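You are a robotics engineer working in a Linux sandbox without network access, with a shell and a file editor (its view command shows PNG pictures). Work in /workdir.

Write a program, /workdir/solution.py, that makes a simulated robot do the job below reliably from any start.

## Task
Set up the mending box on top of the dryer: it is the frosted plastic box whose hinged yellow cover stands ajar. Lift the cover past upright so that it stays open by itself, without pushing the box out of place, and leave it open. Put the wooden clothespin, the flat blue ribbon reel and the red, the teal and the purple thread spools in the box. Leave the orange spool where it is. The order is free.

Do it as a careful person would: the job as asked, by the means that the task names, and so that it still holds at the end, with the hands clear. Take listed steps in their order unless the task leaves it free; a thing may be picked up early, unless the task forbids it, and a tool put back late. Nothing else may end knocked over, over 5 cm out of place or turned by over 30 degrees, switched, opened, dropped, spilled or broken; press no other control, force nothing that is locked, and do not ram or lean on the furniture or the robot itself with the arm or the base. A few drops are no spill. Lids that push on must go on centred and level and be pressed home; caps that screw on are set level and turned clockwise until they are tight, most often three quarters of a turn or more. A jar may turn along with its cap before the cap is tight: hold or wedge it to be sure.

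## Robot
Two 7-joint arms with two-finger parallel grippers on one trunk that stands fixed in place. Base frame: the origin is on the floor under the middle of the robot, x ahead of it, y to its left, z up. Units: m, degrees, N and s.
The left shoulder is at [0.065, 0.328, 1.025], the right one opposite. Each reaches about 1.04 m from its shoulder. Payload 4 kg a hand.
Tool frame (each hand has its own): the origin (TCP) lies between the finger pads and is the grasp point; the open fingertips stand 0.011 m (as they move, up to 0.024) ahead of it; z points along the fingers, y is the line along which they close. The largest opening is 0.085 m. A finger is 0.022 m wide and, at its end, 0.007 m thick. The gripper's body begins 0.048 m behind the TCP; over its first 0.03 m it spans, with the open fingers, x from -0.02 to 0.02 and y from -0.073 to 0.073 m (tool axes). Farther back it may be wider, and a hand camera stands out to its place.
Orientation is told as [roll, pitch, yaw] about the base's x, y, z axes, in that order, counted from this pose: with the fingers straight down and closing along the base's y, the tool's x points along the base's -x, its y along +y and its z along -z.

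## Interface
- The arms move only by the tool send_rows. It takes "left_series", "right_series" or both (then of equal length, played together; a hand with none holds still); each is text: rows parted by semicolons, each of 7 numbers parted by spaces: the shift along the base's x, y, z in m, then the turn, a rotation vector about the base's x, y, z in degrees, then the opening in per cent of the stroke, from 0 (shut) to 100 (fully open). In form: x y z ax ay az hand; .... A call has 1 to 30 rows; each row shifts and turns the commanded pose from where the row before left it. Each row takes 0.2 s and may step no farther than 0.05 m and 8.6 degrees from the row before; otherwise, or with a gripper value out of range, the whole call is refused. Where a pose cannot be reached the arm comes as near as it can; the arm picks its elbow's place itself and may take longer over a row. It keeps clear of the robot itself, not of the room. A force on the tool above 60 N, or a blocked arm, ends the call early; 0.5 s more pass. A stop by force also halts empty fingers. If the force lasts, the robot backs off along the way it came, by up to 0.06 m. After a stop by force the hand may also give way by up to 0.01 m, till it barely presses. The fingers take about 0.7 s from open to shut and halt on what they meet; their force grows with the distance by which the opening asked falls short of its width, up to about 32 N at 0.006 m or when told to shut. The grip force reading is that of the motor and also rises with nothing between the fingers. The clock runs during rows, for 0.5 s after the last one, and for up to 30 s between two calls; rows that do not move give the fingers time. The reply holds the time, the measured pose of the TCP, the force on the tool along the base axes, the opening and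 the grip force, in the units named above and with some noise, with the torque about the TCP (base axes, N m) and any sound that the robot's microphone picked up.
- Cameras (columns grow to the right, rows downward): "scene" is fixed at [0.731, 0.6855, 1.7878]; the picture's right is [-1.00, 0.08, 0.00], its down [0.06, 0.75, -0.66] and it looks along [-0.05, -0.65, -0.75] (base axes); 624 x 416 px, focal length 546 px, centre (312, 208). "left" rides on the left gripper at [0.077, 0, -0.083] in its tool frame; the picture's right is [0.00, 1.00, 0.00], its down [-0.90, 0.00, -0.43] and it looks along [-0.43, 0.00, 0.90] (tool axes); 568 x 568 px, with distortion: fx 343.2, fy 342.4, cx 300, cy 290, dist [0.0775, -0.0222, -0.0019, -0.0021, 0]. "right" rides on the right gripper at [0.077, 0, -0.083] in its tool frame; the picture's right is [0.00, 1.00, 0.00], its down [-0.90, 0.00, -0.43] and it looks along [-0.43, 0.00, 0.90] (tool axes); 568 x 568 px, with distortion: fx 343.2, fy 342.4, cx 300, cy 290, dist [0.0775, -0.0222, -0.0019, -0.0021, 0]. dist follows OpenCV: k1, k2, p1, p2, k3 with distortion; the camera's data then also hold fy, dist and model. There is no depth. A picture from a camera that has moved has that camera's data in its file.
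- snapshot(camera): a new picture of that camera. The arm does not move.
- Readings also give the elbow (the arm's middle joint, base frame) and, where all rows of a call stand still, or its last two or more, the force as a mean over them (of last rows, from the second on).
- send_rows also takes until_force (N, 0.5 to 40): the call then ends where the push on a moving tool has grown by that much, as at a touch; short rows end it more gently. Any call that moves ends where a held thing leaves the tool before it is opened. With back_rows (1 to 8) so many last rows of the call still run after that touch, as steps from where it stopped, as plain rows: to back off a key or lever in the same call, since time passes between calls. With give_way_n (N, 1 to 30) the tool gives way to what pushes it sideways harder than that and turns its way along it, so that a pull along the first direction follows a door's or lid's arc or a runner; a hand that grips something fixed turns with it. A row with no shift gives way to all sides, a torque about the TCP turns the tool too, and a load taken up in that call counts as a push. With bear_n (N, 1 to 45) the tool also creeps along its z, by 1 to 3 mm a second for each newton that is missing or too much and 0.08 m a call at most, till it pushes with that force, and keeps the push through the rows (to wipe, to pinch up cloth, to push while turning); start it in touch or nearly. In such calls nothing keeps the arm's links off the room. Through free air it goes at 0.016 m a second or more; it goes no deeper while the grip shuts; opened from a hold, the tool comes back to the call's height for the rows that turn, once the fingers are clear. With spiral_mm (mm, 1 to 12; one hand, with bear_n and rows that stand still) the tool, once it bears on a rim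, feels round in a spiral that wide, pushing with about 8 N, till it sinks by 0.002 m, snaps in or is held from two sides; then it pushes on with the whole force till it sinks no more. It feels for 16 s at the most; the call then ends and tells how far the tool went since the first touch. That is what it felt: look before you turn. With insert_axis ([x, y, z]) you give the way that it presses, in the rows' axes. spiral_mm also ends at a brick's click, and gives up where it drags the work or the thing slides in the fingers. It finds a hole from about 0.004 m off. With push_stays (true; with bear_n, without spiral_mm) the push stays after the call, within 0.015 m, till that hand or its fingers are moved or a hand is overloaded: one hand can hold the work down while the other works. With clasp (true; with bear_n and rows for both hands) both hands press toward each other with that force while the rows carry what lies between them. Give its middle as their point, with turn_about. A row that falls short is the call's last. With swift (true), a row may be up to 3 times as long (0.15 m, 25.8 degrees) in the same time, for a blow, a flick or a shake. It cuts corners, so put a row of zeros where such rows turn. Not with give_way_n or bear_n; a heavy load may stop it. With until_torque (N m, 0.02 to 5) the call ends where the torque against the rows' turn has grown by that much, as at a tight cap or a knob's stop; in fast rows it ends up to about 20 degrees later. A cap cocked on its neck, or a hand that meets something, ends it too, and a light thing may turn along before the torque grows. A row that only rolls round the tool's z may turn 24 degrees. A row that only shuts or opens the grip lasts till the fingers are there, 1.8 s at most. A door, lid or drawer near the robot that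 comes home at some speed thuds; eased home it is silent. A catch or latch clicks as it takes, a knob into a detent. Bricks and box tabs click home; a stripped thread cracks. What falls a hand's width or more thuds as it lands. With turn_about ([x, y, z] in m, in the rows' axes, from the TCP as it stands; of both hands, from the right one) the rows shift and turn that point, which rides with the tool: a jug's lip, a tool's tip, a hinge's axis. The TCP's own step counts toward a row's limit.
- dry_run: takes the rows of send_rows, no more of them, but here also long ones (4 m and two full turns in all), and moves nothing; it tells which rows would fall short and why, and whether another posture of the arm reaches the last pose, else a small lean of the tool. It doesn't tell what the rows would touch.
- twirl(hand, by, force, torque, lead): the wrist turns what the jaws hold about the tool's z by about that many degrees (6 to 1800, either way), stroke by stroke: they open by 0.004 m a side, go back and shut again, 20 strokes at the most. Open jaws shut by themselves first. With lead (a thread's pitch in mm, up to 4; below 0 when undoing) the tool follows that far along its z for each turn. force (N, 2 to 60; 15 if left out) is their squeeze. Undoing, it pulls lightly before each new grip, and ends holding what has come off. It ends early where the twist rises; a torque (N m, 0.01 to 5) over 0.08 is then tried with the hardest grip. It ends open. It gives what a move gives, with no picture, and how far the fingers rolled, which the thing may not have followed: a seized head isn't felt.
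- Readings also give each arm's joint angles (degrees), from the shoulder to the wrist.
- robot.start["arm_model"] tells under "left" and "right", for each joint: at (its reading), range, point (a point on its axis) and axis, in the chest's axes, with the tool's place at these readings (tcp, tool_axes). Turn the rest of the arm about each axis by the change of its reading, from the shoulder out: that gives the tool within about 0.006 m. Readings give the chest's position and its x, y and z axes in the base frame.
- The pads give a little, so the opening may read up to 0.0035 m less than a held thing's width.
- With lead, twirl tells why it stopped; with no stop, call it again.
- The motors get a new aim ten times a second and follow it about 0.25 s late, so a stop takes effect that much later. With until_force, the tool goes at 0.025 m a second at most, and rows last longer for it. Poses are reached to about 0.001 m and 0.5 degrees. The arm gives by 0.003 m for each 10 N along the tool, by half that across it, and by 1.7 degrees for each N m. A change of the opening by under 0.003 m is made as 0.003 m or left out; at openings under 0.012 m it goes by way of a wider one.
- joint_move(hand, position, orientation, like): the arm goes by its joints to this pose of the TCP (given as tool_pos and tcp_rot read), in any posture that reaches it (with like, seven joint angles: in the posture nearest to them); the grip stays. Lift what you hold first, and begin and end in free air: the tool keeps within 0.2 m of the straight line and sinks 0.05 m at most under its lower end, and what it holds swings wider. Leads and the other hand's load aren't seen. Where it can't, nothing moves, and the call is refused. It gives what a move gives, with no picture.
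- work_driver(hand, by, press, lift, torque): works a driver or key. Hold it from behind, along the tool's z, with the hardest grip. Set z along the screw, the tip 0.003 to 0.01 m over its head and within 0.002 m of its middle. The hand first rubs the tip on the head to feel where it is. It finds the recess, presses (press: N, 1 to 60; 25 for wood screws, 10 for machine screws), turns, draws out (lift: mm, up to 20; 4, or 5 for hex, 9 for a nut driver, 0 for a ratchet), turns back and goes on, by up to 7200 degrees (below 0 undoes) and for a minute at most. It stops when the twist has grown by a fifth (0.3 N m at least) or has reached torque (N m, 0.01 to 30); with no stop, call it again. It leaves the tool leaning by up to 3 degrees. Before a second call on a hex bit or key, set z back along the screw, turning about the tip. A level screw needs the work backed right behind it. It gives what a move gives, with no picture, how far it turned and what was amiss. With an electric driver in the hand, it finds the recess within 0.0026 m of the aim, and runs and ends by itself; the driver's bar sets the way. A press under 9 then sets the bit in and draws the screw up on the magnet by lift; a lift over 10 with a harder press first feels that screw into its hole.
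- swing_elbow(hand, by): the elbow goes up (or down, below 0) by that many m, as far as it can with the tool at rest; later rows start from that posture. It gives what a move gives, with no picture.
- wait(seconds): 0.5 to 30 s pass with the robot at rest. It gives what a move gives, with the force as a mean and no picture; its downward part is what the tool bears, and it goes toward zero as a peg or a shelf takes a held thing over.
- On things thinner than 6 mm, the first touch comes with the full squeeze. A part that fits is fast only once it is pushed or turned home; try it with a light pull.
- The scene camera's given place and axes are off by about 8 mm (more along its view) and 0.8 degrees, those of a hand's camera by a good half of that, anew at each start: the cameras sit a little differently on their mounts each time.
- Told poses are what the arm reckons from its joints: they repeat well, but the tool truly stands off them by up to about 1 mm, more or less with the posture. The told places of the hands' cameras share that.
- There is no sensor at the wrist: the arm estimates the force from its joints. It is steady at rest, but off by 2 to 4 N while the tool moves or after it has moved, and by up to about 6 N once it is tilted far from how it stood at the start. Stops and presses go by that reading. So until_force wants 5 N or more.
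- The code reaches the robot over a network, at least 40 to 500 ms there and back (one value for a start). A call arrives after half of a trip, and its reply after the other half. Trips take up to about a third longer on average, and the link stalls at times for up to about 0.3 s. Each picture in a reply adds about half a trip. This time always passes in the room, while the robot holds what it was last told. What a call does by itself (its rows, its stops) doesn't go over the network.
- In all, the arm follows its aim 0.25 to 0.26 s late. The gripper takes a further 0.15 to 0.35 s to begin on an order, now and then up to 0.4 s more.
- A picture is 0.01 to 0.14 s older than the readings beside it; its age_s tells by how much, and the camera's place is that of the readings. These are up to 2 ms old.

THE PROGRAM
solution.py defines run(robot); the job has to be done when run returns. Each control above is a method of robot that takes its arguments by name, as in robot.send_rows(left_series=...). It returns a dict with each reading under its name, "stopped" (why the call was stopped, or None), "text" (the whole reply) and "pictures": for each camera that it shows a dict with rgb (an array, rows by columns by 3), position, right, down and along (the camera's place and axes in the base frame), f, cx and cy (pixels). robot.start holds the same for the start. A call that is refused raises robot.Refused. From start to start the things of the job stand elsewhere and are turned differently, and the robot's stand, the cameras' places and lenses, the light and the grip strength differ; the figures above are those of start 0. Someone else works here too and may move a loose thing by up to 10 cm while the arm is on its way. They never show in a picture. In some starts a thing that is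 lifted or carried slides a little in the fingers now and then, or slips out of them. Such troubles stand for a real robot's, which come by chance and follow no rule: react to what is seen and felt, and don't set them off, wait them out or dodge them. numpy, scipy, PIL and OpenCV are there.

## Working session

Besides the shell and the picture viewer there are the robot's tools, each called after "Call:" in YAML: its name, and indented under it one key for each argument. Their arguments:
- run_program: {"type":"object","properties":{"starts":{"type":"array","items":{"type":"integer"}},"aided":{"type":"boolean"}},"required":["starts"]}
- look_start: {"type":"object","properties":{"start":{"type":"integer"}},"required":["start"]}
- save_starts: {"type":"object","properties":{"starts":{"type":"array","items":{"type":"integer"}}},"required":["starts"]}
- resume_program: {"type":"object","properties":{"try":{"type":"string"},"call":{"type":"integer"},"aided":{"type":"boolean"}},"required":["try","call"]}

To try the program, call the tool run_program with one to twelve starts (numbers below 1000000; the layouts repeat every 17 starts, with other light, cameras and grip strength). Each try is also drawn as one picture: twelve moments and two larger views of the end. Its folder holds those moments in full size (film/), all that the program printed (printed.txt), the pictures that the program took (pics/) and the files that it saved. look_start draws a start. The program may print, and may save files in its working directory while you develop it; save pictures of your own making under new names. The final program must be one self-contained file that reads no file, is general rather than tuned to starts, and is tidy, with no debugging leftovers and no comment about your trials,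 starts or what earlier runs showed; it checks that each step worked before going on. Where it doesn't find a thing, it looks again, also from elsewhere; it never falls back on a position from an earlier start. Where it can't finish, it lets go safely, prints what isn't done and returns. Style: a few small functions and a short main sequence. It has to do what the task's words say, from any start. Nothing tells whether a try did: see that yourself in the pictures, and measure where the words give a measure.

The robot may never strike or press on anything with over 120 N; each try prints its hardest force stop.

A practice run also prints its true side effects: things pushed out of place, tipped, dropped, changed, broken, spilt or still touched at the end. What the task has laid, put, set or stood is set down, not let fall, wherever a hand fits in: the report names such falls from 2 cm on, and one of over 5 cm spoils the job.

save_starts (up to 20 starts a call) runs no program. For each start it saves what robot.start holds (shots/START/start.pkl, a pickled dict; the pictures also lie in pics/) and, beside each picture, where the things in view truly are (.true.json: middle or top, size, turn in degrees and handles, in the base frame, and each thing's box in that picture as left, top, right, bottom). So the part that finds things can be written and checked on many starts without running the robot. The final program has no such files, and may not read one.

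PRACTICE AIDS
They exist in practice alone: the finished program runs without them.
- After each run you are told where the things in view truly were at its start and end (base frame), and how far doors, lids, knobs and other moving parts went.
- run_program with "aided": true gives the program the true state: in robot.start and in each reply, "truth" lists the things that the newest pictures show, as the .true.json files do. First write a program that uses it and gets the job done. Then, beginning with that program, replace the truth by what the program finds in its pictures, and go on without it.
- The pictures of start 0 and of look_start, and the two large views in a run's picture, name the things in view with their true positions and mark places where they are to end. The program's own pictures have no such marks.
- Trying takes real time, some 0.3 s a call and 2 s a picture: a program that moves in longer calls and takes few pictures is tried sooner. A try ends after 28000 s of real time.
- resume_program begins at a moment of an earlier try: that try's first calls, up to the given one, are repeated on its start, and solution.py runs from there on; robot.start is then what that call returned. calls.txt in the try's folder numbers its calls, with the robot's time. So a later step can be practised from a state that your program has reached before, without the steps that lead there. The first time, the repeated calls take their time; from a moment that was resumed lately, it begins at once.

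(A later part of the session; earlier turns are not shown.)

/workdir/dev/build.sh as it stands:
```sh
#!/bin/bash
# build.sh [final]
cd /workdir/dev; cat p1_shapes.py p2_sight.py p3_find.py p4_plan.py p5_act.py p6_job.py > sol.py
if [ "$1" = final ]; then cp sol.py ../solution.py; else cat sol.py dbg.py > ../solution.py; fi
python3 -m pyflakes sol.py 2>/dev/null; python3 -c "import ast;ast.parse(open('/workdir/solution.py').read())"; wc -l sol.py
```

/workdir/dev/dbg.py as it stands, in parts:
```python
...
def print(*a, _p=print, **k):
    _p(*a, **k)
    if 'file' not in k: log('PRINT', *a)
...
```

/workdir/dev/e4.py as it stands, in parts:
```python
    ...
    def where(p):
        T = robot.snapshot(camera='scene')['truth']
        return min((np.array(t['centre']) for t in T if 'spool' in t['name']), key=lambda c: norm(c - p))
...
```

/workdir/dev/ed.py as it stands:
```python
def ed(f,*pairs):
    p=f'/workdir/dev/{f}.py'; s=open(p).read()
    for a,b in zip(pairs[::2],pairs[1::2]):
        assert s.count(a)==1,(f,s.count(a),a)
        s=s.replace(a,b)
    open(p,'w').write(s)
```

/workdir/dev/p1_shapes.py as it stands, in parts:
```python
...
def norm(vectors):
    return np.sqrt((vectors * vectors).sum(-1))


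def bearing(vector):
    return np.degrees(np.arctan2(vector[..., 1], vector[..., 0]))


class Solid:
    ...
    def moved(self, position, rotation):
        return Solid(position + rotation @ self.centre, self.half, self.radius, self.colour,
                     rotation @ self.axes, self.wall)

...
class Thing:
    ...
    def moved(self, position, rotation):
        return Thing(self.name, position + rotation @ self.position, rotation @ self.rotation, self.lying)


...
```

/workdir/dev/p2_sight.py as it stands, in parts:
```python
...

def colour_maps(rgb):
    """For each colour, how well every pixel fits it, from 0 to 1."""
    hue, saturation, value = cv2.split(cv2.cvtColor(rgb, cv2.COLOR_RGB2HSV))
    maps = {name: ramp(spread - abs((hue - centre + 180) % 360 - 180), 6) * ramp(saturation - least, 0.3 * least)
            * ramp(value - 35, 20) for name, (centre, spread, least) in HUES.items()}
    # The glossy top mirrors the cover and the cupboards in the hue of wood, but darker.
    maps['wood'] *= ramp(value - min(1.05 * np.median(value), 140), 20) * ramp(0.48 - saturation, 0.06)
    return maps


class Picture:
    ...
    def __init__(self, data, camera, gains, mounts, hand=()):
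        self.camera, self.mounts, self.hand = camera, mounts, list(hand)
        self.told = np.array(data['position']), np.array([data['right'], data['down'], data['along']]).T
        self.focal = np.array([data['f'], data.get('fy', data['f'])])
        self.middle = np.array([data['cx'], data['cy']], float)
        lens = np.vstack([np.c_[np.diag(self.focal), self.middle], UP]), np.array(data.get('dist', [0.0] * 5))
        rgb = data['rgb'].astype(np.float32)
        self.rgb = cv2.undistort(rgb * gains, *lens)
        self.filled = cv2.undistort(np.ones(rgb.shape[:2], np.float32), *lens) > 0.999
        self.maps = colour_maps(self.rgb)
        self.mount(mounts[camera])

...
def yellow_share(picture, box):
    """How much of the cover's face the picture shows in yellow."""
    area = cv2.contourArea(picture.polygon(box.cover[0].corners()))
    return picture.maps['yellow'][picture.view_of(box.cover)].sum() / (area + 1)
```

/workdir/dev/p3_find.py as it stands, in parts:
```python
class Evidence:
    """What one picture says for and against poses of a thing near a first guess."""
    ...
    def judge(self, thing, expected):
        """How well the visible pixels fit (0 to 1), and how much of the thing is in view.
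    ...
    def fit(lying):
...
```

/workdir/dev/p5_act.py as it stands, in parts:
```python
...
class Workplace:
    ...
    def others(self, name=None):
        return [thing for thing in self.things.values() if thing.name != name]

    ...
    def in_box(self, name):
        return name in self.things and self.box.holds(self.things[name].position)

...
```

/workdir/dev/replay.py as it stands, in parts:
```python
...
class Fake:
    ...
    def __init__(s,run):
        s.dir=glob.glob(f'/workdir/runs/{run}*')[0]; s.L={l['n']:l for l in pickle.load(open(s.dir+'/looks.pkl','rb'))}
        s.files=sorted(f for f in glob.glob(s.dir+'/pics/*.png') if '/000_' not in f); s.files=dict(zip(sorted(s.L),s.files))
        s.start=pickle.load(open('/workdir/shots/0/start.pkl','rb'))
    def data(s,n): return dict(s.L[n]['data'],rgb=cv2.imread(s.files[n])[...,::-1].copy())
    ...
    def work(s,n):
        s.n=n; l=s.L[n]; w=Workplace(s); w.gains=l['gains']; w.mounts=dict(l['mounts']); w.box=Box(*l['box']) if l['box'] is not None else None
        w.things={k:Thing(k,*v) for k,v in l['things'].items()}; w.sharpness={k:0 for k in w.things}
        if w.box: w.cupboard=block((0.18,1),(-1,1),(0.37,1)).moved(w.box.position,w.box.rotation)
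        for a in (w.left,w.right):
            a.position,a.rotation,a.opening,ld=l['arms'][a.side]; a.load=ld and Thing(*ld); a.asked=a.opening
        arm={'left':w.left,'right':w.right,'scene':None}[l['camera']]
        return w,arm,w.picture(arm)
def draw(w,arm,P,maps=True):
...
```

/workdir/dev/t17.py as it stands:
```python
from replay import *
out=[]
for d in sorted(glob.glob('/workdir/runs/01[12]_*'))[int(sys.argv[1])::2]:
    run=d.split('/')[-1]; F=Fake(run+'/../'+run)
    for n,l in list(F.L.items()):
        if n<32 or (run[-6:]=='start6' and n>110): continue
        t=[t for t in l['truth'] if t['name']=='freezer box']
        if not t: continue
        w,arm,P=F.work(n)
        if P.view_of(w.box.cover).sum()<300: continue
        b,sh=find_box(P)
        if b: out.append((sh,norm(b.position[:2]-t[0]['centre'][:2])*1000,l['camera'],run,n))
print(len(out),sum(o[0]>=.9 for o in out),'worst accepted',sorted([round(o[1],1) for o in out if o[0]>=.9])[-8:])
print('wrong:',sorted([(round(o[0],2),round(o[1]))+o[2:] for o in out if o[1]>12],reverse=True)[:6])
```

```bash
cd /workdir/dev; export OMP_NUM_THREADS=1 OPENBLAS_NUM_THREADS=1; python3 - <<'E'
from ed import ed
ed('p2_sight','''    return max(((box, min(share, 0.15 + yellow_share(picture, box))) for box, share in fits), key=lambda fit: fit[1])
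''','''    return max(((box, min(share, 0.15 + yellow_share(picture, box))) for box, share in fits
                if abs(box.yaw - bearing(middle)) < 85 and -5 < box.angle < 130),
               key=lambda fit: fit[1], default=(None, 0.0))
''')
E
python3 t17.py 0 > s1.txt 2>&1 & python3 t17.py 1 > s2.txt 2>&1; wait; cat s1.txt s2.txt | sed 's/np.float[0-9]*//g'; ./build.sh
```

```text
147 54 worst accepted [(1.9), (2.0), (2.0), (2.3), (2.4), (2.5), (2.5), (3.0)]
wrong: [((0.84), 24, 'right', '012_start9', 48), ((0.73), 45, 'left', '011_start5', 129), ((0.72), 168, 'left', '012_start19', 101), ((0.71), 171, 'left', '011_start0', 120), ((0.68), 166, 'left', '011_start7', 101), ((0.66), 162, 'left', '011_start7', 106)]
108 50 worst accepted [(2.5), (2.7), (2.7), (2.8), (2.9), (2.9), (2.9), (3.3)]
wrong: [((0.74), 157, 'left', '011_start1', 75), ((0.72), 126, 'scene', '011_start6', 93), ((0.71), 43, 'right', '011_start14', 36), ((0.64), 62, 'right', '011_start14', 40), ((0.57), 17, 'right', '011_start14', 105), ((0.55), 157, 'left', '012_start13', 85)]
1307 sol.py
```

Call:
run_program:
  starts: [6,11,12,15,16,37,103,208]
  aided: true

```text
start 6: the program ran to its end; ended at 450 s after 160 calls; force stops 0; side effects: none; picture: runs/013_start6/film.png
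truly, at the start (base frame, m): freezer box lid middle [0.796, 0.01, 1.105], turned to 28.8 degrees (shut 0.0, open 125.0); clothespin middle [0.65, 0.03, 0.983], turned -138.0 degrees; freezer box middle [0.792, 0.014, 1.025], turned -135.0 degrees; ribbon reel middle [0.775, -0.342, 0.99], turned -150.0 degrees; thread spool middle [0.991, -0.007, 1.002], turned -24.0 degrees; thread spool middle [0.746, -0.151, 1.002], turned 4.0 degrees; thread spool middle [0.738, 0.19, 1.002], turned -36.0 degrees; dryer program dial middle [0.556, 0.209, 0.902], turned to 0.0 degrees (shut 0.0, open 315.0); dryer start key middle [0.498, 0.14, 0.851], slid to -0.0 (shut 0.0, open 0.002); dryer more dry key middle [0.439, 0.081, 0.873], slid to -0.0 (shut 0.0, open 0.002); dryer power key middle [0.62, 0.262, 0.851], slid to -0.0 (shut 0.0, open 0.002); dryer low heat key middle [0.399, 0.041, 0.873], slid to -0.0 (shut 0.0, open 0.002); clothespin jaw middle [0.651, 0.029, 0.991], turned to -0.0 degrees (shut 0.0, open 16.0); dryer chime key middle [0.359, 0.001, 0.873], slid to -0.0 (shut 0.0, open 0.002); washer water valve middle [0.835, -0.623, 1.113], turned to 0.0 degrees (shut -90.0, open 0.0)
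truly, at the end (base frame, m): freezer box lid middle [0.858, -0.052, 1.131], turned to 118.5 degrees (shut 0.0, open 125.0); freezer box middle [0.792, 0.013, 1.025], turned -135.0 degrees; ribbon reel middle [0.793, 0.012, 0.994], turned -150.0 degrees; thread spool middle [0.786, 0.034, 1.026], turned -18.0 degrees; thread spool middle [0.847, 0.026, 1.006], turned 21.0 degrees; thread spool middle [0.809, 0.004, 1.026], turned -45.0 degrees; dryer program dial middle [0.556, 0.209, 0.902], turned to 0.0 degrees (shut 0.0, open 315.0)
truly, parts that move: freezer box lid turns from 0 (shut) to 125 (open) degrees: 28.8 at the start, 28.8 to 118.5 on the way, 118.5 at the end; dryer program dial turns from 0 (shut) to 315 (open) degrees: 0 at the start, 0 to 0 on the way, 0 at the end; dryer start key slides from 0 (shut) to 2 (open) mm: -0 at the start, -0 to -0 on the way, -0 at the end; dryer more dry key slides from 0 (shut) to 2 (open) mm: -0 at the start, -0 to -0 on the way, -0 at the end; dryer power key slides from 0 (shut) to 2 (open) mm: -0 at the start, -0 to -0 on the way, -0 at the end; dryer low heat key slides from 0 (shut) to 2 (open) mm: -0 at the start, -0 to -0 on the way, -0 at the end; clothespin jaw turns from 0 (shut) to 16 (open) degrees: -0 at the start, -0 to -0 on the way, -0 at the end; dryer chime key slides from 0 (shut) to 2 (open) mm: -0 at the start, -0 to -0 on the way, -0 at the end
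Done.

start 11: the program ran to its end; ended at 367 s after 141 calls; force stops 0; side effects: none; picture: runs/013_start11/film.png
truly, at the start (base frame, m): freezer box lid middle [0.796, 0.01, 1.105], turned to 28.8 degrees (shut 0.0, open 125.0); clothespin middle [0.615, -0.085, 0.983], turned 172.0 degrees; freezer box middle [0.792, 0.014, 1.025], turned -135.0 degrees; ribbon reel middle [0.863, -0.29, 0.99], turned -73.0 degrees; thread spool middle [0.859, 0.241, 1.002], turned 115.0 degrees; thread spool middle [0.497, -0.1, 1.002], turned 31.0 degrees; thread spool middle [0.721, 0.119, 1.002], turned -164.0 degrees; dryer program dial middle [0.556, 0.209, 0.902], turned to 0.0 degrees (shut 0.0, open 315.0); dryer start key middle [0.498, 0.14, 0.851], slid to -0.0 (shut 0.0, open 0.002); dryer more dry key middle [0.439, 0.081, 0.873], slid to -0.0 (shut 0.0, open 0.002); clothespin jaw middle [0.615, -0.087, 0.991], turned to -0.0 degrees (shut 0.0, open 16.0); dryer power key middle [0.62, 0.262, 0.851], slid to -0.0 (shut 0.0, open 0.002); dryer low heat key middle [0.399, 0.041, 0.873], slid to -0.0 (shut 0.0, open 0.002)
truly, at the end (base frame, m): freezer box lid middle [0.858, -0.052, 1.131], turned to 117.4 degrees (shut 0.0, open 125.0); freezer box middle [0.792, 0.012, 1.025], turned -134.0 degrees; ribbon reel middle [0.796, 0.008, 0.994], turned -80.0 degrees; thread spool middle [0.785, 0.027, 1.026], turned 69.0 degrees; thread spool middle [0.848, 0.025, 1.006], turned 75.0 degrees; thread spool middle [0.813, 0.007, 1.026], turned -170.0 degrees; dryer program dial middle [0.556, 0.209, 0.902], turned to 0.0 degrees (shut 0.0, open 315.0)
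truly, parts that move: freezer box lid turns from 0 (shut) to 125 (open) degrees: 28.8 at the start, 28.8 to 117.4 on the way, 117.4 at the end; dryer program dial turns from 0 (shut) to 315 (open) degrees: 0 at the start, 0 to 0 on the way, 0 at the end; dryer start key slides from 0 (shut) to 2 (open) mm: -0 at the start, -0 to -0 on the way, -0 at the end; dryer more dry key slides from 0 (shut) to 2 (open) mm: -0 at the start, -0 to -0 on the way, -0 at the end; clothespin jaw turns from 0 (shut) to 16 (open) degrees: -0 at the start, -0 to -0 on the way, -0 at the end; dryer power key slides from 0 (shut) to 2 (open) mm: -0 at the start, -0 to -0 on the way, -0 at the end; dryer low heat key slides from 0 (shut) to 2 (open) mm: -0 at the start, -0 to -0 on the way, -0 at the end; washer water valve turns from -90 (shut) to 0 (open) degrees: 0 at the start, 0 to 0 on the way, 0 at the end
Done.

start 12: the program ran to its end; ended at 669 s after 304 calls; force stops 0; side effects: none; picture: runs/013_start12/film.png
truly, at the start (base frame, m): freezer box lid middle [0.856, 0.07, 1.105], turned to 28.8 degrees (shut 0.0, open 125.0); clothespin middle [0.734, 0.096, 0.983], turned 68.0 degrees; freezer box middle [0.85, 0.07, 1.025], turned -90.0 degrees; ribbon reel middle [0.927, -0.128, 0.99], turned 105.0 degrees; thread spool middle [0.787, 0.329, 1.002], turned 161.0 degrees; thread spool middle [0.847, -0.076, 1.002], turned 81.0 degrees; thread spool middle [0.813, 0.255, 1.002], turned -140.0 degrees; dryer chime key middle [0.553, -0.246, 0.873], slid to -0.0 (shut 0.0, open 0.002); dryer low heat key middle [0.553, -0.189, 0.873], slid to -0.0 (shut 0.0, open 0.002); washer chime key middle [0.553, 0.49, 0.873], slid to -0.0 (shut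 0.0, open 0.002); dryer more dry key middle [0.553, -0.132, 0.873], slid to -0.0 (shut 0.0, open 0.002); washer soak key middle [0.553, 0.547, 0.873], slid to -0.0 (shut 0.0, open 0.002); dryer power key middle [0.553, 0.124, 0.851], slid to -0.0 (shut 0.0, open 0.002); dryer program dial middle [0.546, 0.041, 0.902], turned to 0.0 degrees (shut 0.0, open 315.0); washer hot key middle [0.553, 0.604, 0.873], slid to -0.0 (shut 0.0, open 0.002); dryer start key middle [0.553, -0.049, 0.851], slid to -0.0 (shut 0.0, open 0.002)
truly, at the end (base frame, m): freezer box lid middle [0.943, 0.07, 1.131], turned to 118.4 degrees (shut 0.0, open 125.0); clothespin middle [0.862, 0.09, 1.007], turned 97.0 degrees; freezer box middle [0.851, 0.07, 1.025], turned -90.0 degrees; ribbon reel middle [0.857, 0.072, 0.994], turned 119.0 degrees; thread spool middle [0.787, 0.329, 1.002], turned 161.0 degrees; thread spool middle [0.875, 0.022, 1.006], turned 82.0 degrees; thread spool middle [0.873, 0.063, 1.026], turned -154.0 degrees; dryer chime key middle [0.553, -0.246, 0.873], slid to -0.0 (shut 0.0, open 0.002); washer chime key middle [0.553, 0.49, 0.873], slid to -0.0 (shut 0.0, open 0.002); dryer low heat key middle [0.553, -0.189, 0.873], slid to -0.0 (shut 0.0, open 0.002); washer soak key middle [0.553, 0.547, 0.873], slid to -0.0 (shut 0.0, open 0.002)
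truly, parts that move: freezer box lid turns from 0 (shut) to 125 (open) degrees: 28.8 at the start, 28.8 to 118.4 on the way, 118.4 at the end; dryer chime key slides from 0 (shut) to 2 (open) mm: -0 at the start, -0 to -0 on the way, -0 at the end; dryer low heat key slides from 0 (shut) to 2 (open) mm: -0 at the start, -0 to -0 on the way, -0 at the end; washer chime key slides from 0 (shut) to 2 (open) mm: -0 at the start, -0 to -0 on the way, -0 at the end; dryer more dry key slides from 0 (shut) to 2 (open) mm: -0 at the start, -0 to -0 on the way, -0 at the end; washer soak key slides from 0 (shut) to 2 (open) mm: -0 at the start, -0 to -0 on the way, -0 at the end; dryer power key slides from 0 (shut) to 2 (open) mm: -0 at the start, -0 to -0 on the way, -0 at the end; dryer program dial turns from 0 (shut) to 315 (open) degrees: 0 at the start, 0 to 0 on the way, 0 at the end
Trouble: the pictures of the box do not agree
Trouble: the clothespin is no longer where it was
Trouble: the clothespin is no longer where it was
Trouble: the red spool is no longer where it was
Trouble: something is no longer where it was
Trouble: something is no longer where it was
Trouble: something is no longer where it was
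Trouble: the purple spool is no longer where it was
Trouble: the purple spool is no longer where it was
Trouble: the purple spool is no longer where it was
Trouble: the purple spool is no longer where it was
Trouble: the purple spool is no longer where it was
Trouble: the purple spool is no longer where it was
Trouble: the purple spool is no longer where it was
Trouble: the purple spool is no longer where it was
Trouble: the purple spool is no longer where it was
Trouble: the purple spool is no longer where it was
Trouble: the purple spool is no longer where it was
Trouble: the purple spool is no longer where it was
Trouble: the purple spool is no longer where it was
Trouble: the purple spool is no longer where it was
Trouble: the purple spool is no longer where it was
Not done: the purple spool is not in the box

start 15: the program ran to its end; ended at 507 s after 183 calls; force stops 0; side effects: none; picture: runs/013_start15/film.png
truly, at the start (base frame, m): freezer box lid middle [0.867, 0.01, 1.105], turned to 28.8 degrees (shut 0.0, open 125.0); clothespin middle [0.648, -0.19, 0.983], turned -90.0 degrees; freezer box middle [0.863, 0.014, 1.025], turned -135.0 degrees; ribbon reel middle [0.777, -0.373, 0.99], turned -103.0 degrees; thread spool middle [0.98, 0.136, 1.002], turned -90.0 degrees; thread spool middle [0.734, -0.051, 1.002], turned 106.0 degrees; thread spool middle [0.718, 0.1, 1.002], turned -18.0 degrees; clothespin jaw middle [0.651, -0.19, 0.991], turned to -0.0 degrees (shut 0.0, open 16.0); dryer program dial middle [0.627, 0.209, 0.902], turned to 0.0 degrees (shut 0.0, open 315.0); dryer more dry key middle [0.51, 0.081, 0.873], slid to -0.0 (shut 0.0, open 0.002); dryer start key middle [0.569, 0.14, 0.851], slid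 to -0.0 (shut 0.0, open 0.002); dryer low heat key middle [0.47, 0.041, 0.873], slid to -0.0 (shut 0.0, open 0.002); dryer chime key middle [0.429, 0.001, 0.873], slid to -0.0 (shut 0.0, open 0.002); dryer power key middle [0.691, 0.262, 0.851], slid to -0.0 (shut 0.0, open 0.002)
truly, at the end (base frame, m): freezer box lid middle [0.93, -0.053, 1.13], turned to 118.7 degrees (shut 0.0, open 125.0); clothespin middle [0.867, -0.012, 1.007], turned -131.0 degrees; freezer box middle [0.864, 0.012, 1.025], turned -135.0 degrees; ribbon reel middle [0.878, 0.005, 0.994], turned -76.0 degrees; thread spool middle [0.855, -0.05, 1.006], turned -113.0 degrees; thread spool middle [0.898, 0.005, 1.026], turned 115.0 degrees; thread spool middle [0.866, 0.021, 1.026], turned -32.0 degrees
truly, parts that move: freezer box lid turns from 0 (shut) to 125 (open) degrees: 28.8 at the start, 28.8 to 118.7 on the way, 118.7 at the end; clothespin jaw turns from 0 (shut) to 16 (open) degrees: -0 at the start, -0 to -0 on the way, -0 at the end; dryer program dial turns from 0 (shut) to 315 (open) degrees: 0 at the start, 0 to 0 on the way, 0 at the end; dryer more dry key slides from 0 (shut) to 2 (open) mm: -0 at the start, -0 to -0 on the way, -0 at the end; dryer start key slides from 0 (shut) to 2 (open) mm: -0 at the start, -0 to -0 on the way, -0 at the end; dryer low heat key slides from 0 (shut) to 2 (open) mm: -0 at the start, -0 to -0 on the way, -0 at the end; dryer chime key slides from 0 (shut) to 2 (open) mm: -0 at the start, -0 to -0 on the way, -0 at the end; dryer power key slides from 0 (shut) to 2 (open) mm: -0 at the start, -0 to -0 on the way, -0 at the end
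Trouble: the clothespin slipped out of the fingers
Done.

start 16: the program ran to its end; ended at 434 s after 172 calls; force stops 0; side effects: none; picture: runs/013_start16/film.png
truly, at the start (base frame, m): freezer box lid middle [0.856, 0.07, 1.105], turned to 28.8 degrees (shut 0.0, open 125.0); clothespin middle [0.903, -0.114, 0.983], turned 98.0 degrees; freezer box middle [0.85, 0.07, 1.025], turned -90.0 degrees; ribbon reel middle [0.797, -0.252, 0.99], turned -77.0 degrees; thread spool middle [0.956, 0.31, 1.002], turned 130.0 degrees; thread spool middle [0.689, -0.124, 1.002], turned 94.0 degrees; thread spool middle [0.811, 0.186, 1.002], turned 52.0 degrees; dryer chime key middle [0.553, -0.246, 0.873], slid to -0.0 (shut 0.0, open 0.002); dryer low heat key middle [0.553, -0.189, 0.873], slid to -0.0 (shut 0.0, open 0.002); washer chime key middle [0.553, 0.49, 0.873], slid to -0.0 (shut 0.0, open 0.002); dryer more dry key middle [0.553, -0.132, 0.873], slid to -0.0 (shut 0.0, open 0.002); washer soak key middle [0.553, 0.547, 0.873], slid to -0.0 (shut 0.0, open 0.002); dryer power key middle [0.553, 0.124, 0.851], slid to -0.0 (shut 0.0, open 0.002); dryer program dial middle [0.546, 0.041, 0.902], turned to 0.0 degrees (shut 0.0, open 315.0); washer hot key middle [0.553, 0.604, 0.873], slid to -0.0 (shut 0.0, open 0.002); dryer start key middle [0.553, -0.049, 0.851], slid to -0.0 (shut 0.0, open 0.002)
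truly, at the end (base frame, m): freezer box lid middle [0.943, 0.07, 1.13], turned to 118.7 degrees (shut 0.0, open 125.0); clothespin middle [0.863, 0.09, 1.007], turned 98.0 degrees; freezer box middle [0.85, 0.07, 1.025], turned -90.0 degrees; ribbon reel middle [0.859, 0.07, 0.994], turned -33.0 degrees; thread spool middle [0.84, 0.062, 1.026], turned 132.0 degrees; thread spool middle [0.879, 0.02, 1.006], turned 80.0 degrees; thread spool middle [0.879, 0.064, 1.026], turned 95.0 degrees; dryer chime key middle [0.553, -0.246, 0.873], slid to -0.0 (shut 0.0, open 0.002); dryer low heat key middle [0.553, -0.189, 0.873], slid to -0.0 (shut 0.0, open 0.002)
truly, parts that move: freezer box lid turns from 0 (shut) to 125 (open) degrees: 28.8 at the start, 28.8 to 118.7 on the way, 118.7 at the end; dryer chime key slides from 0 (shut) to 2 (open) mm: -0 at the start, -0 to -0 on the way, -0 at the end; dryer low heat key slides from 0 (shut) to 2 (open) mm: -0 at the start, -0 to -0 on the way, -0 at the end; washer chime key slides from 0 (shut) to 2 (open) mm: -0 at the start, -0 to -0 on the way, -0 at the end; dryer more dry key slides from 0 (shut) to 2 (open) mm: -0 at the start, -0 to -0 on the way, -0 at the end; washer soak key slides from 0 (shut) to 2 (open) mm: -0 at the start, -0 to -0 on the way, -0 at the end; dryer power key slides from 0 (shut) to 2 (open) mm: -0 at the start, -0 to -0 on the way, -0 at the end; dryer program dial turns from 0 (shut) to 315 (open) degrees: 0 at the start, 0 to 0 on the way, 0 at the end
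Trouble: the clothespin is no longer where it was
Done.

start 37: the program ran to its end; ended at 350 s after 150 calls; force stops 0; side effects: none; picture: runs/013_start37/film.png
truly, at the start (base frame, m): freezer box lid middle [0.856, 0.07, 1.105], turned to 28.8 degrees (shut 0.0, open 125.0); clothespin middle [0.708, 0.138, 0.983], turned -86.0 degrees; freezer box middle [0.85, 0.07, 1.025], turned -90.0 degrees; ribbon reel middle [0.986, -0.277, 0.99], turned 124.0 degrees; thread spool middle [0.842, 0.288, 1.002], turned -65.0 degrees; thread spool middle [0.752, 0.039, 1.002], turned 66.0 degrees; thread spool middle [0.699, 0.039, 1.002], turned -101.0 degrees; dryer chime key middle [0.553, -0.246, 0.873], slid to -0.0 (shut 0.0, open 0.002); dryer low heat key middle [0.553, -0.189, 0.873], slid to -0.0 (shut 0.0, open 0.002); washer chime key middle [0.553, 0.49, 0.873], slid to -0.0 (shut 0.0, open 0.002); dryer more dry key middle [0.553, -0.132, 0.873], slid to -0.0 (shut 0.0, open 0.002); washer soak key middle [0.553, 0.547, 0.873], slid to -0.0 (shut 0.0, open 0.002); dryer power key middle [0.553, 0.124, 0.851], slid to -0.0 (shut 0.0, open 0.002); dryer program dial middle [0.546, 0.041, 0.902], turned to 0.0 degrees (shut 0.0, open 315.0); washer hot key middle [0.553, 0.604, 0.873], slid to -0.0 (shut 0.0, open 0.002); clothespin jaw middle [0.71, 0.138, 0.991], turned to -0.0 degrees (shut 0.0, open 16.0)
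truly, at the end (base frame, m): freezer box lid middle [0.943, 0.07, 1.131], turned to 118.2 degrees (shut 0.0, open 125.0); clothespin middle [0.867, 0.093, 1.007], turned 99.0 degrees; freezer box middle [0.851, 0.071, 1.025], turned -90.0 degrees; ribbon reel middle [0.864, 0.073, 0.994], turned 178.0 degrees; thread spool middle [0.843, 0.065, 1.026], turned -67.0 degrees; thread spool middle [0.88, 0.023, 1.006], turned 37.0 degrees; thread spool middle [0.877, 0.062, 1.026], turned -92.0 degrees; dryer chime key middle [0.553, -0.246, 0.873], slid to -0.0 (shut 0.0, open 0.002); dryer low heat key middle [0.553, -0.189, 0.873], slid to -0.0 (shut 0.0, open 0.002)
truly, parts that move: freezer box lid turns from 0 (shut) to 125 (open) degrees: 28.8 at the start, 28.8 to 118.2 on the way, 118.2 at the end; dryer chime key slides from 0 (shut) to 2 (open) mm: -0 at the start, -0 to -0 on the way, -0 at the end; dryer low heat key slides from 0 (shut) to 2 (open) mm: -0 at the start, -0 to -0 on the way, -0 at the end; washer chime key slides from 0 (shut) to 2 (open) mm: -0 at the start, -0 to -0 on the way, -0 at the end; dryer more dry key slides from 0 (shut) to 2 (open) mm: -0 at the start, -0 to -0 on the way, -0 at the end; washer soak key slides from 0 (shut) to 2 (open) mm: -0 at the start, -0 to -0 on the way, -0 at the end; dryer power key slides from 0 (shut) to 2 (open) mm: -0 at the start, -0 to -0 on the way, -0 at the end; dryer program dial turns from 0 (shut) to 315 (open) degrees: 0 at the start, 0 to 0 on the way, 0 at the end
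Trouble: the fingers missed the clothespin
Done.

start 103: the program ran to its end; ended at 351 s after 134 calls; force stops 0; side effects: none; picture: runs/013_start103/film.png
truly, at the start (base frame, m): freezer box lid middle [0.556, 0.57, 1.105], turned to 28.8 degrees (shut 0.0, open 125.0); clothespin middle [0.54, 0.405, 0.983], turned -73.0 degrees; freezer box middle [0.55, 0.57, 1.025], turned -90.0 degrees; ribbon reel middle [0.806, 0.245, 0.99], turned 114.0 degrees; thread spool middle [0.609, 0.802, 1.002], turned -44.0 degrees; thread spool middle [0.582, 0.3, 1.002], turned 86.0 degrees; thread spool middle [0.454, 0.629, 1.002], turned 99.0 degrees; dryer program dial middle [0.246, 0.541, 0.902], turned to 0.0 degrees (shut 0.0, open 315.0); dryer power key middle [0.253, 0.624, 0.851], slid to -0.0 (shut 0.0, open 0.002); dryer start key middle [0.253, 0.451, 0.851], slid to -0.0 (shut 0.0, open 0.002); dryer more dry key middle [0.253, 0.368, 0.873], slid to -0.0 (shut 0.0, open 0.002); utility sponge middle [0.6, -0.63, 0.931]
truly, at the end (base frame, m): freezer box lid middle [0.641, 0.57, 1.131], turned to 116.6 degrees (shut 0.0, open 125.0); clothespin middle [0.561, 0.552, 1.007], turned -74.0 degrees; freezer box middle [0.55, 0.57, 1.025], turned -90.0 degrees; ribbon reel middle [0.554, 0.573, 0.994], turned 94.0 degrees; thread spool middle [0.577, 0.521, 1.006], turned -114.0 degrees; thread spool middle [0.581, 0.621, 1.006], turned 140.0 degrees; thread spool middle [0.568, 0.584, 1.026], turned 103.0 degrees; clothespin jaw middle [0.564, 0.553, 1.015], turned to -0.0 degrees (shut 0.0, open 16.0); dryer more dry key middle [0.253, 0.368, 0.873], slid to -0.0 (shut 0.0, open 0.002); dryer low heat key middle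 [0.253, 0.311, 0.873], slid to -0.0 (shut 0.0, open 0.002); dryer chime key middle [0.253, 0.254, 0.873], slid to -0.0 (shut 0.0, open 0.002); dryer program dial middle [0.246, 0.541, 0.902], turned to 0.0 degrees (shut 0.0, open 315.0); dryer start key middle [0.253, 0.451, 0.851], slid to -0.0 (shut 0.0, open 0.002)
truly, parts that move: freezer box lid turns from 0 (shut) to 125 (open) degrees: 28.8 at the start, 28.8 to 116.6 on the way, 116.6 at the end; dryer program dial turns from 0 (shut) to 315 (open) degrees: 0 at the start, 0 to 0 on the way, 0 at the end; dryer power key slides from 0 (shut) to 2 (open) mm: -0 at the start, -0 to -0 on the way, -0 at the end; dryer start key slides from 0 (shut) to 2 (open) mm: -0 at the start, -0 to -0 on the way, -0 at the end; dryer more dry key slides from 0 (shut) to 2 (open) mm: -0 at the start, -0 to -0 on the way, -0 at the end; clothespin jaw turns from 0 (shut) to 16 (open) degrees: -0 at the start, -0 to -0 on the way, -0 at the end; dryer low heat key slides from 0 (shut) to 2 (open) mm: -0 at the start, -0 to -0 on the way, -0 at the end; dryer chime key slides from 0 (shut) to 2 (open) mm: -0 at the start, -0 to -0 on the way, -0 at the end
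Trouble: the fingers missed the clothespin
Done.

start 208: the program ran to its end; ended at 440 s after 138 calls; force stops 0; side effects: none; picture: runs/013_start208/film.png
truly, at the start (base frame, m): freezer box lid middle [0.867, 0.01, 1.105], turned to 28.8 degrees (shut 0.0, open 125.0); clothespin middle [0.641, -0.074, 0.983], turned -38.0 degrees; freezer box middle [0.863, 0.014, 1.025], turned -135.0 degrees; ribbon reel middle [0.756, -0.22, 0.99], turned 54.0 degrees; thread spool middle [0.812, 0.197, 1.002], turned 103.0 degrees; thread spool middle [0.8, -0.273, 1.002], turned 9.0 degrees; thread spool middle [0.948, 0.098, 1.002], turned 158.0 degrees; clothespin jaw middle [0.643, -0.072, 0.991], turned to -0.0 degrees (shut 0.0, open 16.0); dryer program dial middle [0.627, 0.209, 0.902], turned to 0.0 degrees (shut 0.0, open 315.0); dryer more dry key middle [0.51, 0.081, 0.873], slid to -0.0 (shut 0.0, open 0.002); dryer start key middle [0.569, 0.14, 0.851], slid to -0.0 (shut 0.0, open 0.002); dryer low heat key middle [0.47, 0.041, 0.873], slid to -0.0 (shut 0.0, open 0.002); dryer chime key middle [0.429, 0.001, 0.873], slid to -0.0 (shut 0.0, open 0.002); dryer power key middle [0.691, 0.262, 0.851], slid to -0.0 (shut 0.0, open 0.002)
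truly, at the end (base frame, m): freezer box lid middle [0.929, -0.052, 1.13], turned to 119.0 degrees (shut 0.0, open 125.0); freezer box middle [0.863, 0.014, 1.025], turned -135.0 degrees; ribbon reel middle [0.877, 0.006, 0.994], turned 56.0 degrees; thread spool middle [0.856, -0.053, 1.006], turned 77.0 degrees; thread spool middle [0.895, 0.006, 1.026], turned 14.0 degrees; thread spool middle [0.863, 0.019, 1.026], turned 164.0 degrees; dryer program dial middle [0.627, 0.209, 0.902], turned to 0.0 degrees (shut 0.0, open 315.0)
truly, parts that move: freezer box lid turns from 0 (shut) to 125 (open) degrees: 28.8 at the start, 28.8 to 119 on the way, 119 at the end; clothespin jaw turns from 0 (shut) to 16 (open) degrees: -0 at the start, -0 to -0 on the way, -0 at the end; dryer program dial turns from 0 (shut) to 315 (open) degrees: 0 at the start, 0 to 0 on the way, 0 at the end; dryer more dry key slides from 0 (shut) to 2 (open) mm: -0 at the start, -0 to -0 on the way, -0 at the end; dryer start key slides from 0 (shut) to 2 (open) mm: -0 at the start, -0 to -0 on the way, -0 at the end; dryer low heat key slides from 0 (shut) to 2 (open) mm: -0 at the start, -0 to -0 on the way, -0 at the end; dryer chime key slides from 0 (shut) to 2 (open) mm: -0 at the start, -0 to -0 on the way, -0 at the end; dryer power key slides from 0 (shut) to 2 (open) mm: -0 at the start, -0 to -0 on the way, -0 at the end
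Done.
```

```bash
cd /workdir; grep -E "survey|PRINT|look" runs/013_start12/log.txt | cut -c1-400 | sed -E 's/ +/ /g' | head -14; for s in 15 16 37 103; do echo == $s; grep -B4 -A3 "PRINT Trouble" runs/013_start$s/log.txt | sed -E 's/ +/ /g; s/lid [0-9/]+ box\[[^]]*\]//; s/(ora|tea|pur|red|rib)\([^)]*\) //g' | cut -c1-190; done
```

```text
 31 66.8 PRINT Trouble: the pictures of the box do not agree
 63 128.2 look s lid 29/29 box[-0. -0.1 -0.2] red(3 -1 0) rib(1 -3 0) tea(1 -1 0) pur(-0 -4 0) clo(2 -2 0) unk:
 63 128.2 survey lid 29/29 box[-0. -0.1 -0.2] red(3 -1 0) rib(1 -3 0) tea(1 -1 0) pur(-0 -4 0) clo(2 -2 0) unk: {'scene': array([-1.2, -1.5, -0.3, 12.1, -4.8, 6.8]), 'right': array([ 2.6, 5.4, -1.6, 3.3, 0.1, 5.9]), 'left': array([ 0.3, 1.4, -16.3, -2.2, 5.2, -3. ])}
 67 137.9 look l lid 29/29 box[-0. -0.1 -0.2] ora(0 -1 0) red(3 -1 0) rib(-4 1 0) tea(0 1 0) pur(-0 -4 0) clo(2 -2 0) unk:
 82 195.5 look r lid 120/118 box[ 0.4 0.8 -0.3] ora(0 -1 0) red(3 -1 0) rib(0 -0 0) tea(0 1 0) pur(-0 -4 0) clo(2 -2 0) unk:
 87 205.5 look r lid 120/118 box[ 0.4 0.8 -0.3] ora(0 -1 0) red(0 -1 0) tea(0 1 0) pur(-0 -4 0) clo(2 -2 0) rib*(-2 -2 -1) unk:rib
 90 212.8 look r lid 120/118 box[ 0.4 0.8 -0.3] red(1 -0 0) tea(1 1 0) pur(-0 -4 0) clo(1 1 0) rib*(-3 -1 -1) unk:rib
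 95 224.1 look r lid 120/118 box[ 0.4 0.8 -0.3] red(1 -0 0) tea(1 1 0) pur(-0 -4 0) clo(1 1 0) rib(-0 -1 0) unk:
100 238.8 look l lid 120/118 box[ 0.4 0.8 -0.3] ora(0 -1 0) red(2 -0 0) tea(1 1 0) pur(-0 -4 0) clo(1 1 0) rib(-0 0 0) unk:
104 247.7 look l lid 120/118 box[ 0.4 0.8 -0.3] ora(0 -1 0) red(2 -0 0) tea(1 1 0) pur(-0 -4 0) clo(1 1 0) rib*(-1 -0 0) unk:rib
108 255.1 look l lid 120/118 box[ 0.4 0.8 -0.3] ora(2 0 0) red(2 -0 0) tea(1 1 0) pur(-0 -4 0) clo(1 1 0) rib*(0 0 -0) unk:rib
114 268.4 look l lid 120/118 box[ 0.4 0.8 -0.3] ora(1 1 0) red(2 -0 0) tea(-1 2 0) pur(-0 -4 0) clo(1 1 0) rib(0 1 0) unk:
117 274.2 look l lid 120/118 box[ 0.4 0.8 -0.3] ora(1 1 0) red(2 -0 0) tea(1 2 0) pur(-0 -4 0) rib(-1 -0 0) unk:clo
117 274.2 PRINT Trouble: the clothespin is no longer where it was
== 15
106 280.4 look l  clo*(1 0 -1) unk:clo
106 280.4 SET clothespin plan_into_box cost 0.19 gap 5.0 [ 16.9 -15.8 -29.6 39.6 -7.6 6.7 0. ]
108 289.8 STOP send_rows stopped in row 7 (left hand): the held thing left the tool; the commanded pose is now the measured one
109 291.6 at l [-98.3 -86.7 -27.5] 7.3deg F [-0.3 2.1 5.1] q [ 27 47 -14 36 14 57 -14]
109 291.6 PRINT Trouble: the clothespin slipped out of the fingers
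110 297.1 unwind l [ -2 -13 4 87 -2 76 6]
112 298.2 look s  unk:clo
115 304.2 look r  clo(0 1 0) unk:
== 16
 76 179.5 cover  clo(1 2 0) unk:
 76 179.5 PICK clothespin right open 0.031 want None cost 0.25 ('gap 24.0', array([ 6.8, 34.6, -0.1, 27.8, -0.7, -5.2, 5.8]))
 77 192.5 unwind l [ 6 -13 9 88 0 75 4]
 81 200.1 look r  unk:clo
 81 200.1 PRINT Trouble: the clothespin is no longer where it was
 82 205.6 unwind r [ -1 -13 4 88 -2 75 7]
 84 206.4 look s  unk:clo
 87 213.4 look r  clo(0 0 0) unk:
== 37
 79 172.8 look l  clo(-1 -1 0) unk:
 80 177.7 at l [ 0.2 0.1 -0.7] 0.5deg F [ 0.9 1.6 -0.5] q [ 21 32 -3 78 23 42 -40]
 81 178.8 shut 0.0
 84 182.1 look l  clo(-2 -3 0) unk:
 84 182.1 PRINT Trouble: the fingers missed the clothespin
 84 182.1 cover  clo(-2 -3 0) unk:
 84 182.1 PICK clothespin left open 0.031 want 34 cost 0.38 ('gap 24.0', array([-83.5, 33.8, 0. , 24. , 0.7, -5.3, 5.7]))
 87 188.9 look l  clo(0 -2 0) unk:
== 103
 63 172.5 look l  clo(0 1 0) unk:
 64 178.3 at l [ 0.2 0.1 -0.6] 0.1deg F [ 1. 0.8 -1. ] q [ 1 11 9 107 4 39 -13]
 65 179.8 shut 0.0
 68 183.6 look l  clo(0 0 0) unk:
 68 183.6 PRINT Trouble: the fingers missed the clothespin
 68 183.6 cover  clo(0 0 0) unk:
 68 183.6 PICK clothespin left open 0.031 want 24 cost 0.32 ('gap 10.4', array([23.9, 24.5, 0.8, 14.5, -3.5, -5.2, 5.9]))
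 71 188.2 look l  clo(-1 -0 0) unk:
```

```bash
cd /workdir/dev; export OMP_NUM_THREADS=1; python3 - <<'E'
from replay import *
F=Fake('013_start12'); ns=[n for n in F.L if n<62]; print(ns)
ims=[]
for n in ns[:9]+ns[9:12]:
    F.n=n; l=F.L[n]; l['box']=np.array([.85,.07,0,28.8]); l['mounts']={k:np.zeros(6) for k in l['mounts']}
    w,arm,P=F.work(n); im=draw(w,arm,P,False); cv2.putText(im,str(n),(15,35),0,.8,(255,255,255),2); ims.append(cv2.resize(im,(400,400)))
cv2.imwrite('m0.png',np.vstack([np.hstack(ims[i:i+4]) for i in range(0,12,4)])[...,::-1])
E
```

```text
[5, 8, 11, 14, 17, 22, 25, 28, 31, 32, 37, 40, 43, 46, 51, 54, 57, 60]
```

View /workdir/dev/m0.png

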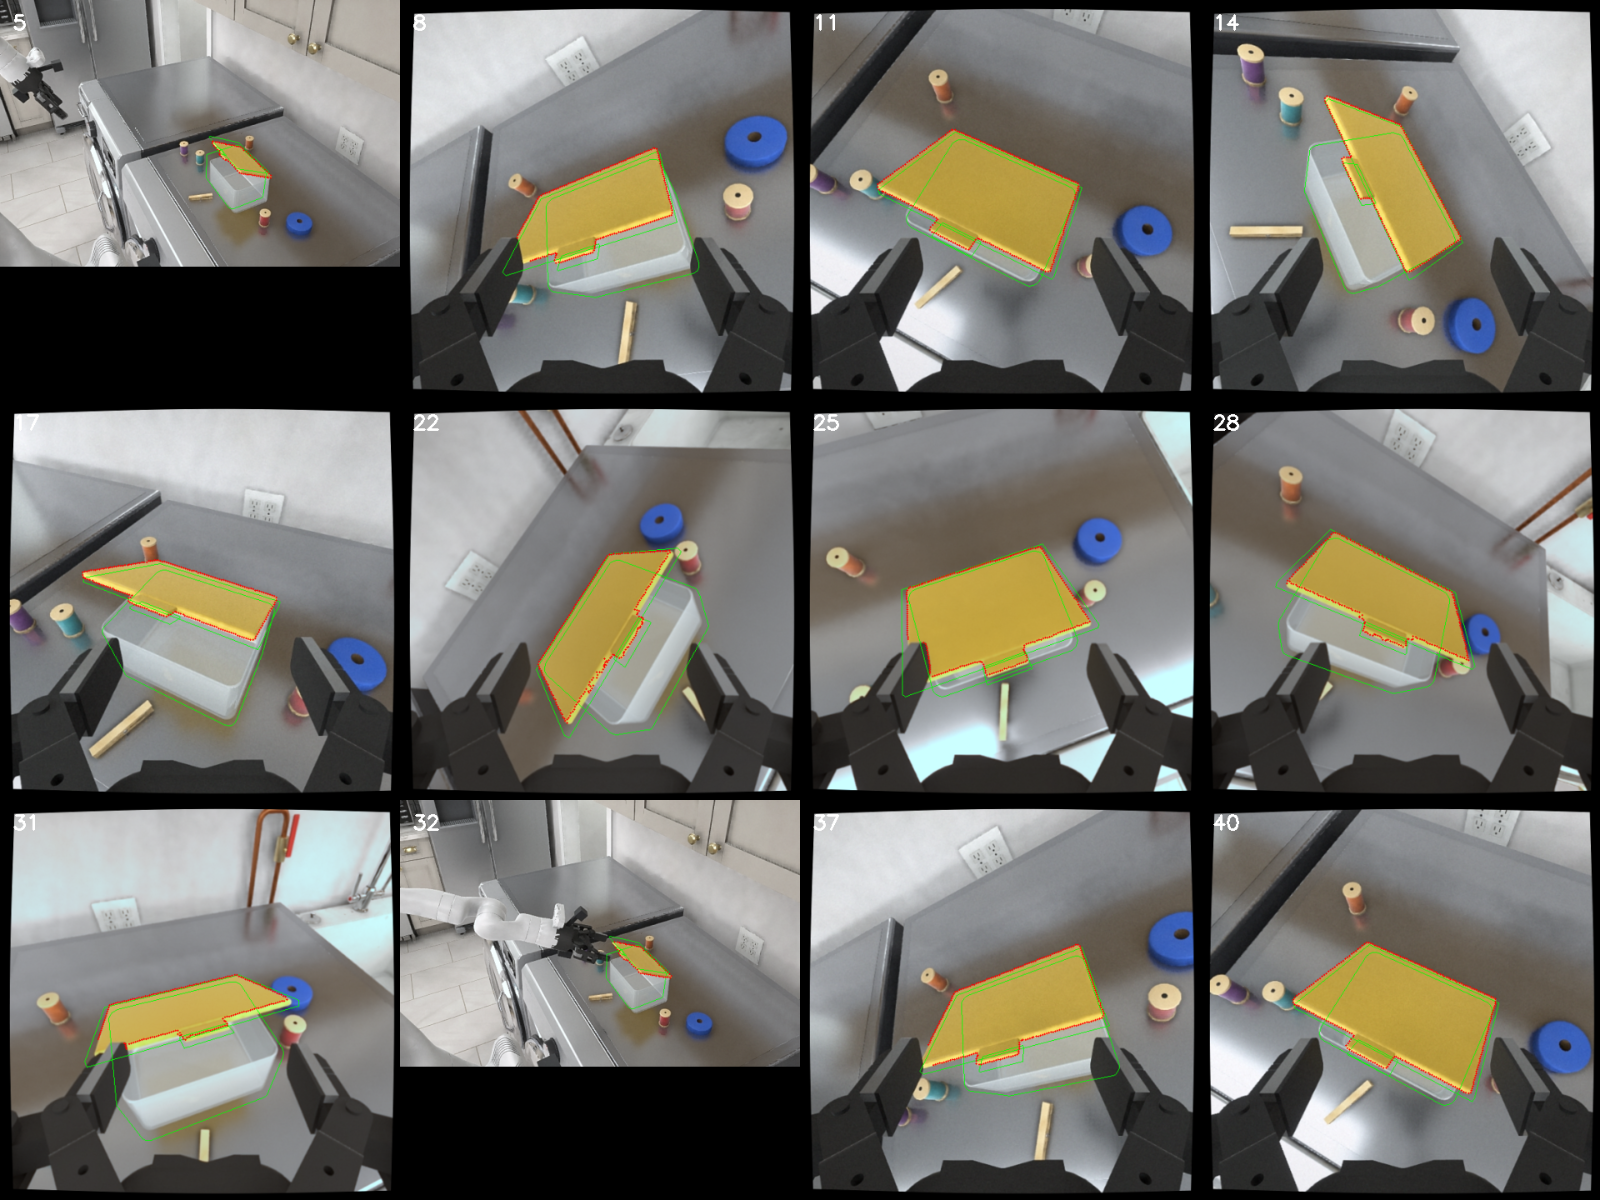

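```bash
cd /workdir/dev; export OMP_NUM_THREADS=1 OPENBLAS_NUM_THREADS=1; cat > t18.py <<'E'
"""fit of correct beliefs in recorded looks"""
from replay import *
import collections
for d in sorted(glob.glob('/workdir/runs/'+sys.argv[1]+'_*'))[int(sys.argv[2])::2]:
    run=d.split('/')[-1]; F=Fake(run+'/../'+run); res=collections.defaultdict(list); ns=list(F.L)
    for n in ns[9:45]:
        l=F.L[n]
        if not l['truth'] or l['box'] is None: continue
        w,arm,P=F.work(n)
        for name,th in w.things.items():
            c=[np.array(t['centre'])+[0,0,.0035*('pin' in name)] for t in l['truth'] if t['name'].split()[-1]==name.split()[-1]]
            q=min(c,key=lambda q:norm(q-th.position),default=None)
            if q is None or norm(q-th.position)>.006 or w.in_box(name): continue
            th=th.moved((q-th.position)*[1,1,0],np.eye(3))
            f,s=Evidence(P,th,w.box,w.others(name)).judge(th,True)
            if s>.7: res[name[:3]].append((f,n))
    print(run[1:].replace('start',''),np.round([F.L[n]['gains'][c][0]/F.L[n]['gains'][c][2]*100 for c in ('scene','left','right')]).astype(int),' '.join('%s %.2f/%.2f@%d'%(k,np.median([a for a,_ in v]),*min(v)) for k,v in res.items() if min(v)[0]<.6))
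E
python3 - <<'E'
from replay import *
F=Fake('013_start12'); d=F.data(25)['rgb']; print(F.L[25]['gains']['left']*100); print(d[(d[...,0]>235)][:,0].size, np.bincount(d[...,0].ravel())[240:], d[430,290], d[280,410])
E
python3 t18.py '013' 0 > s1.txt 2>&1 & python3 t18.py '013' 1 > s2.txt 2>&1; wait; cat s1.txt s2.txt
python3 - <<'E'
from ed import ed
ed('p2_sight','''def colour_maps(rgb):''','''def balanced(rgb, gains):
    """White-balanced colours, with a burnt-out channel made up from the others so that wood stays wood."""
    colours = rgb.astype(np.float32) * gains
    red, green, blue = cv2.split(colours)
    least = cv2.merge([green + 0.55 * np.maximum(green - blue, 0), np.minimum(red, blue), np.minimum(red, green)])
    return np.where(rgb > 245, np.maximum(colours, least), colours)


def colour_maps(rgb):''','''        rgb = data['rgb'].astype(np.float32)
        self.rgb = cv2.undistort(rgb * gains, *lens)
        self.filled = cv2.undistort(np.ones(rgb.shape[:2], np.float32), *lens) > 0.999
''','''        self.rgb = cv2.undistort(balanced(data['rgb'], gains), *lens)
        self.filled = cv2.undistort(np.ones(self.rgb.shape[:2], np.float32), *lens) > 0.999
''')
E
echo after; python3 t18.py '013' 0 > s1.txt 2>&1 & python3 t18.py '013' 1 > s2.txt 2>&1; wait; cat s1.txt s2.txt
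```

```text
[ 80.3 105.3 124.4]
57365 [  933  1487  3003  4236  5031  4896  4105  2746  1743  1137   774   571   549   815  4344 19376] [255 206 130] [255 203 139]
13_103 [100 103 100] clo 0.76/0.55@55
13_12 [94 65 95] red 0.67/0.29@136 tea 0.64/0.29@136 clo 0.68/0.04@117
13_16 [97 98 92] clo 0.58/0.23@81
13_37 [98 89 87] 
13_11 [86 96 97] clo 0.69/0.44@54
13_15 [96 93 97] 
13_208 [91 99 92] ora 0.81/0.59@57
13_6 [99 90 93] 
after
13_103 [100 103 100] clo 0.76/0.55@55
13_12 [94 65 95] 
13_16 [97 98 92] clo 0.60/0.44@76
13_37 [98 89 87] 
13_11 [86 96 97] clo 0.69/0.44@54
13_15 [96 93 97] 
13_208 [91 99 92] ora 0.81/0.59@57
13_6 [99 90 93] 
```

```bash
cd /workdir/dev; export OMP_NUM_THREADS=1 OPENBLAS_NUM_THREADS=1; python3 - <<'E'
import pickle,glob,numpy as np
for s,ns in ((16,range(70,92)),(37,range(76,90)),(103,range(60,72)),(15,range(104,118))):
    L=pickle.load(open(f'/workdir/runs/013_start{s}/looks.pkl','rb'))
    print(s,[(l['n'],t['centre'],t['yaw']) for l in L if l['n'] in ns for t in l['truth'] if t['name']=='clothespin'])
E
python3 replay.py 013_start16 76 81 84 87
```

```text
16 [(71, [0.903, -0.114, 0.983], 98.0), (76, [0.903, -0.114, 0.983], 98.0), (81, [0.903, -0.114, 0.983], 98.0), (84, [0.903, -0.114, 0.983], 98.0), (87, [0.903, -0.114, 0.983], 98.0), (90, [0.903, -0.114, 0.983], 98.0)]
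37 [(76, [0.708, 0.138, 0.983], -86.0), (79, [0.708, 0.138, 0.983], -86.0), (84, [0.657, 0.216, 0.983], 3.0), (87, [0.657, 0.216, 0.983], 3.0)]
103 [(60, [0.54, 0.405, 0.983], -73.0), (63, [0.54, 0.405, 0.983], -73.0), (68, [0.594, 0.433, 0.983], -72.0), (71, [0.594, 0.433, 0.983], -72.0)]
15 [(106, [0.648, -0.187, 1.068], -108.0), (112, [0.728, -0.117, 0.983], -98.0), (115, [0.728, -0.117, 0.983], -98.0)]
```

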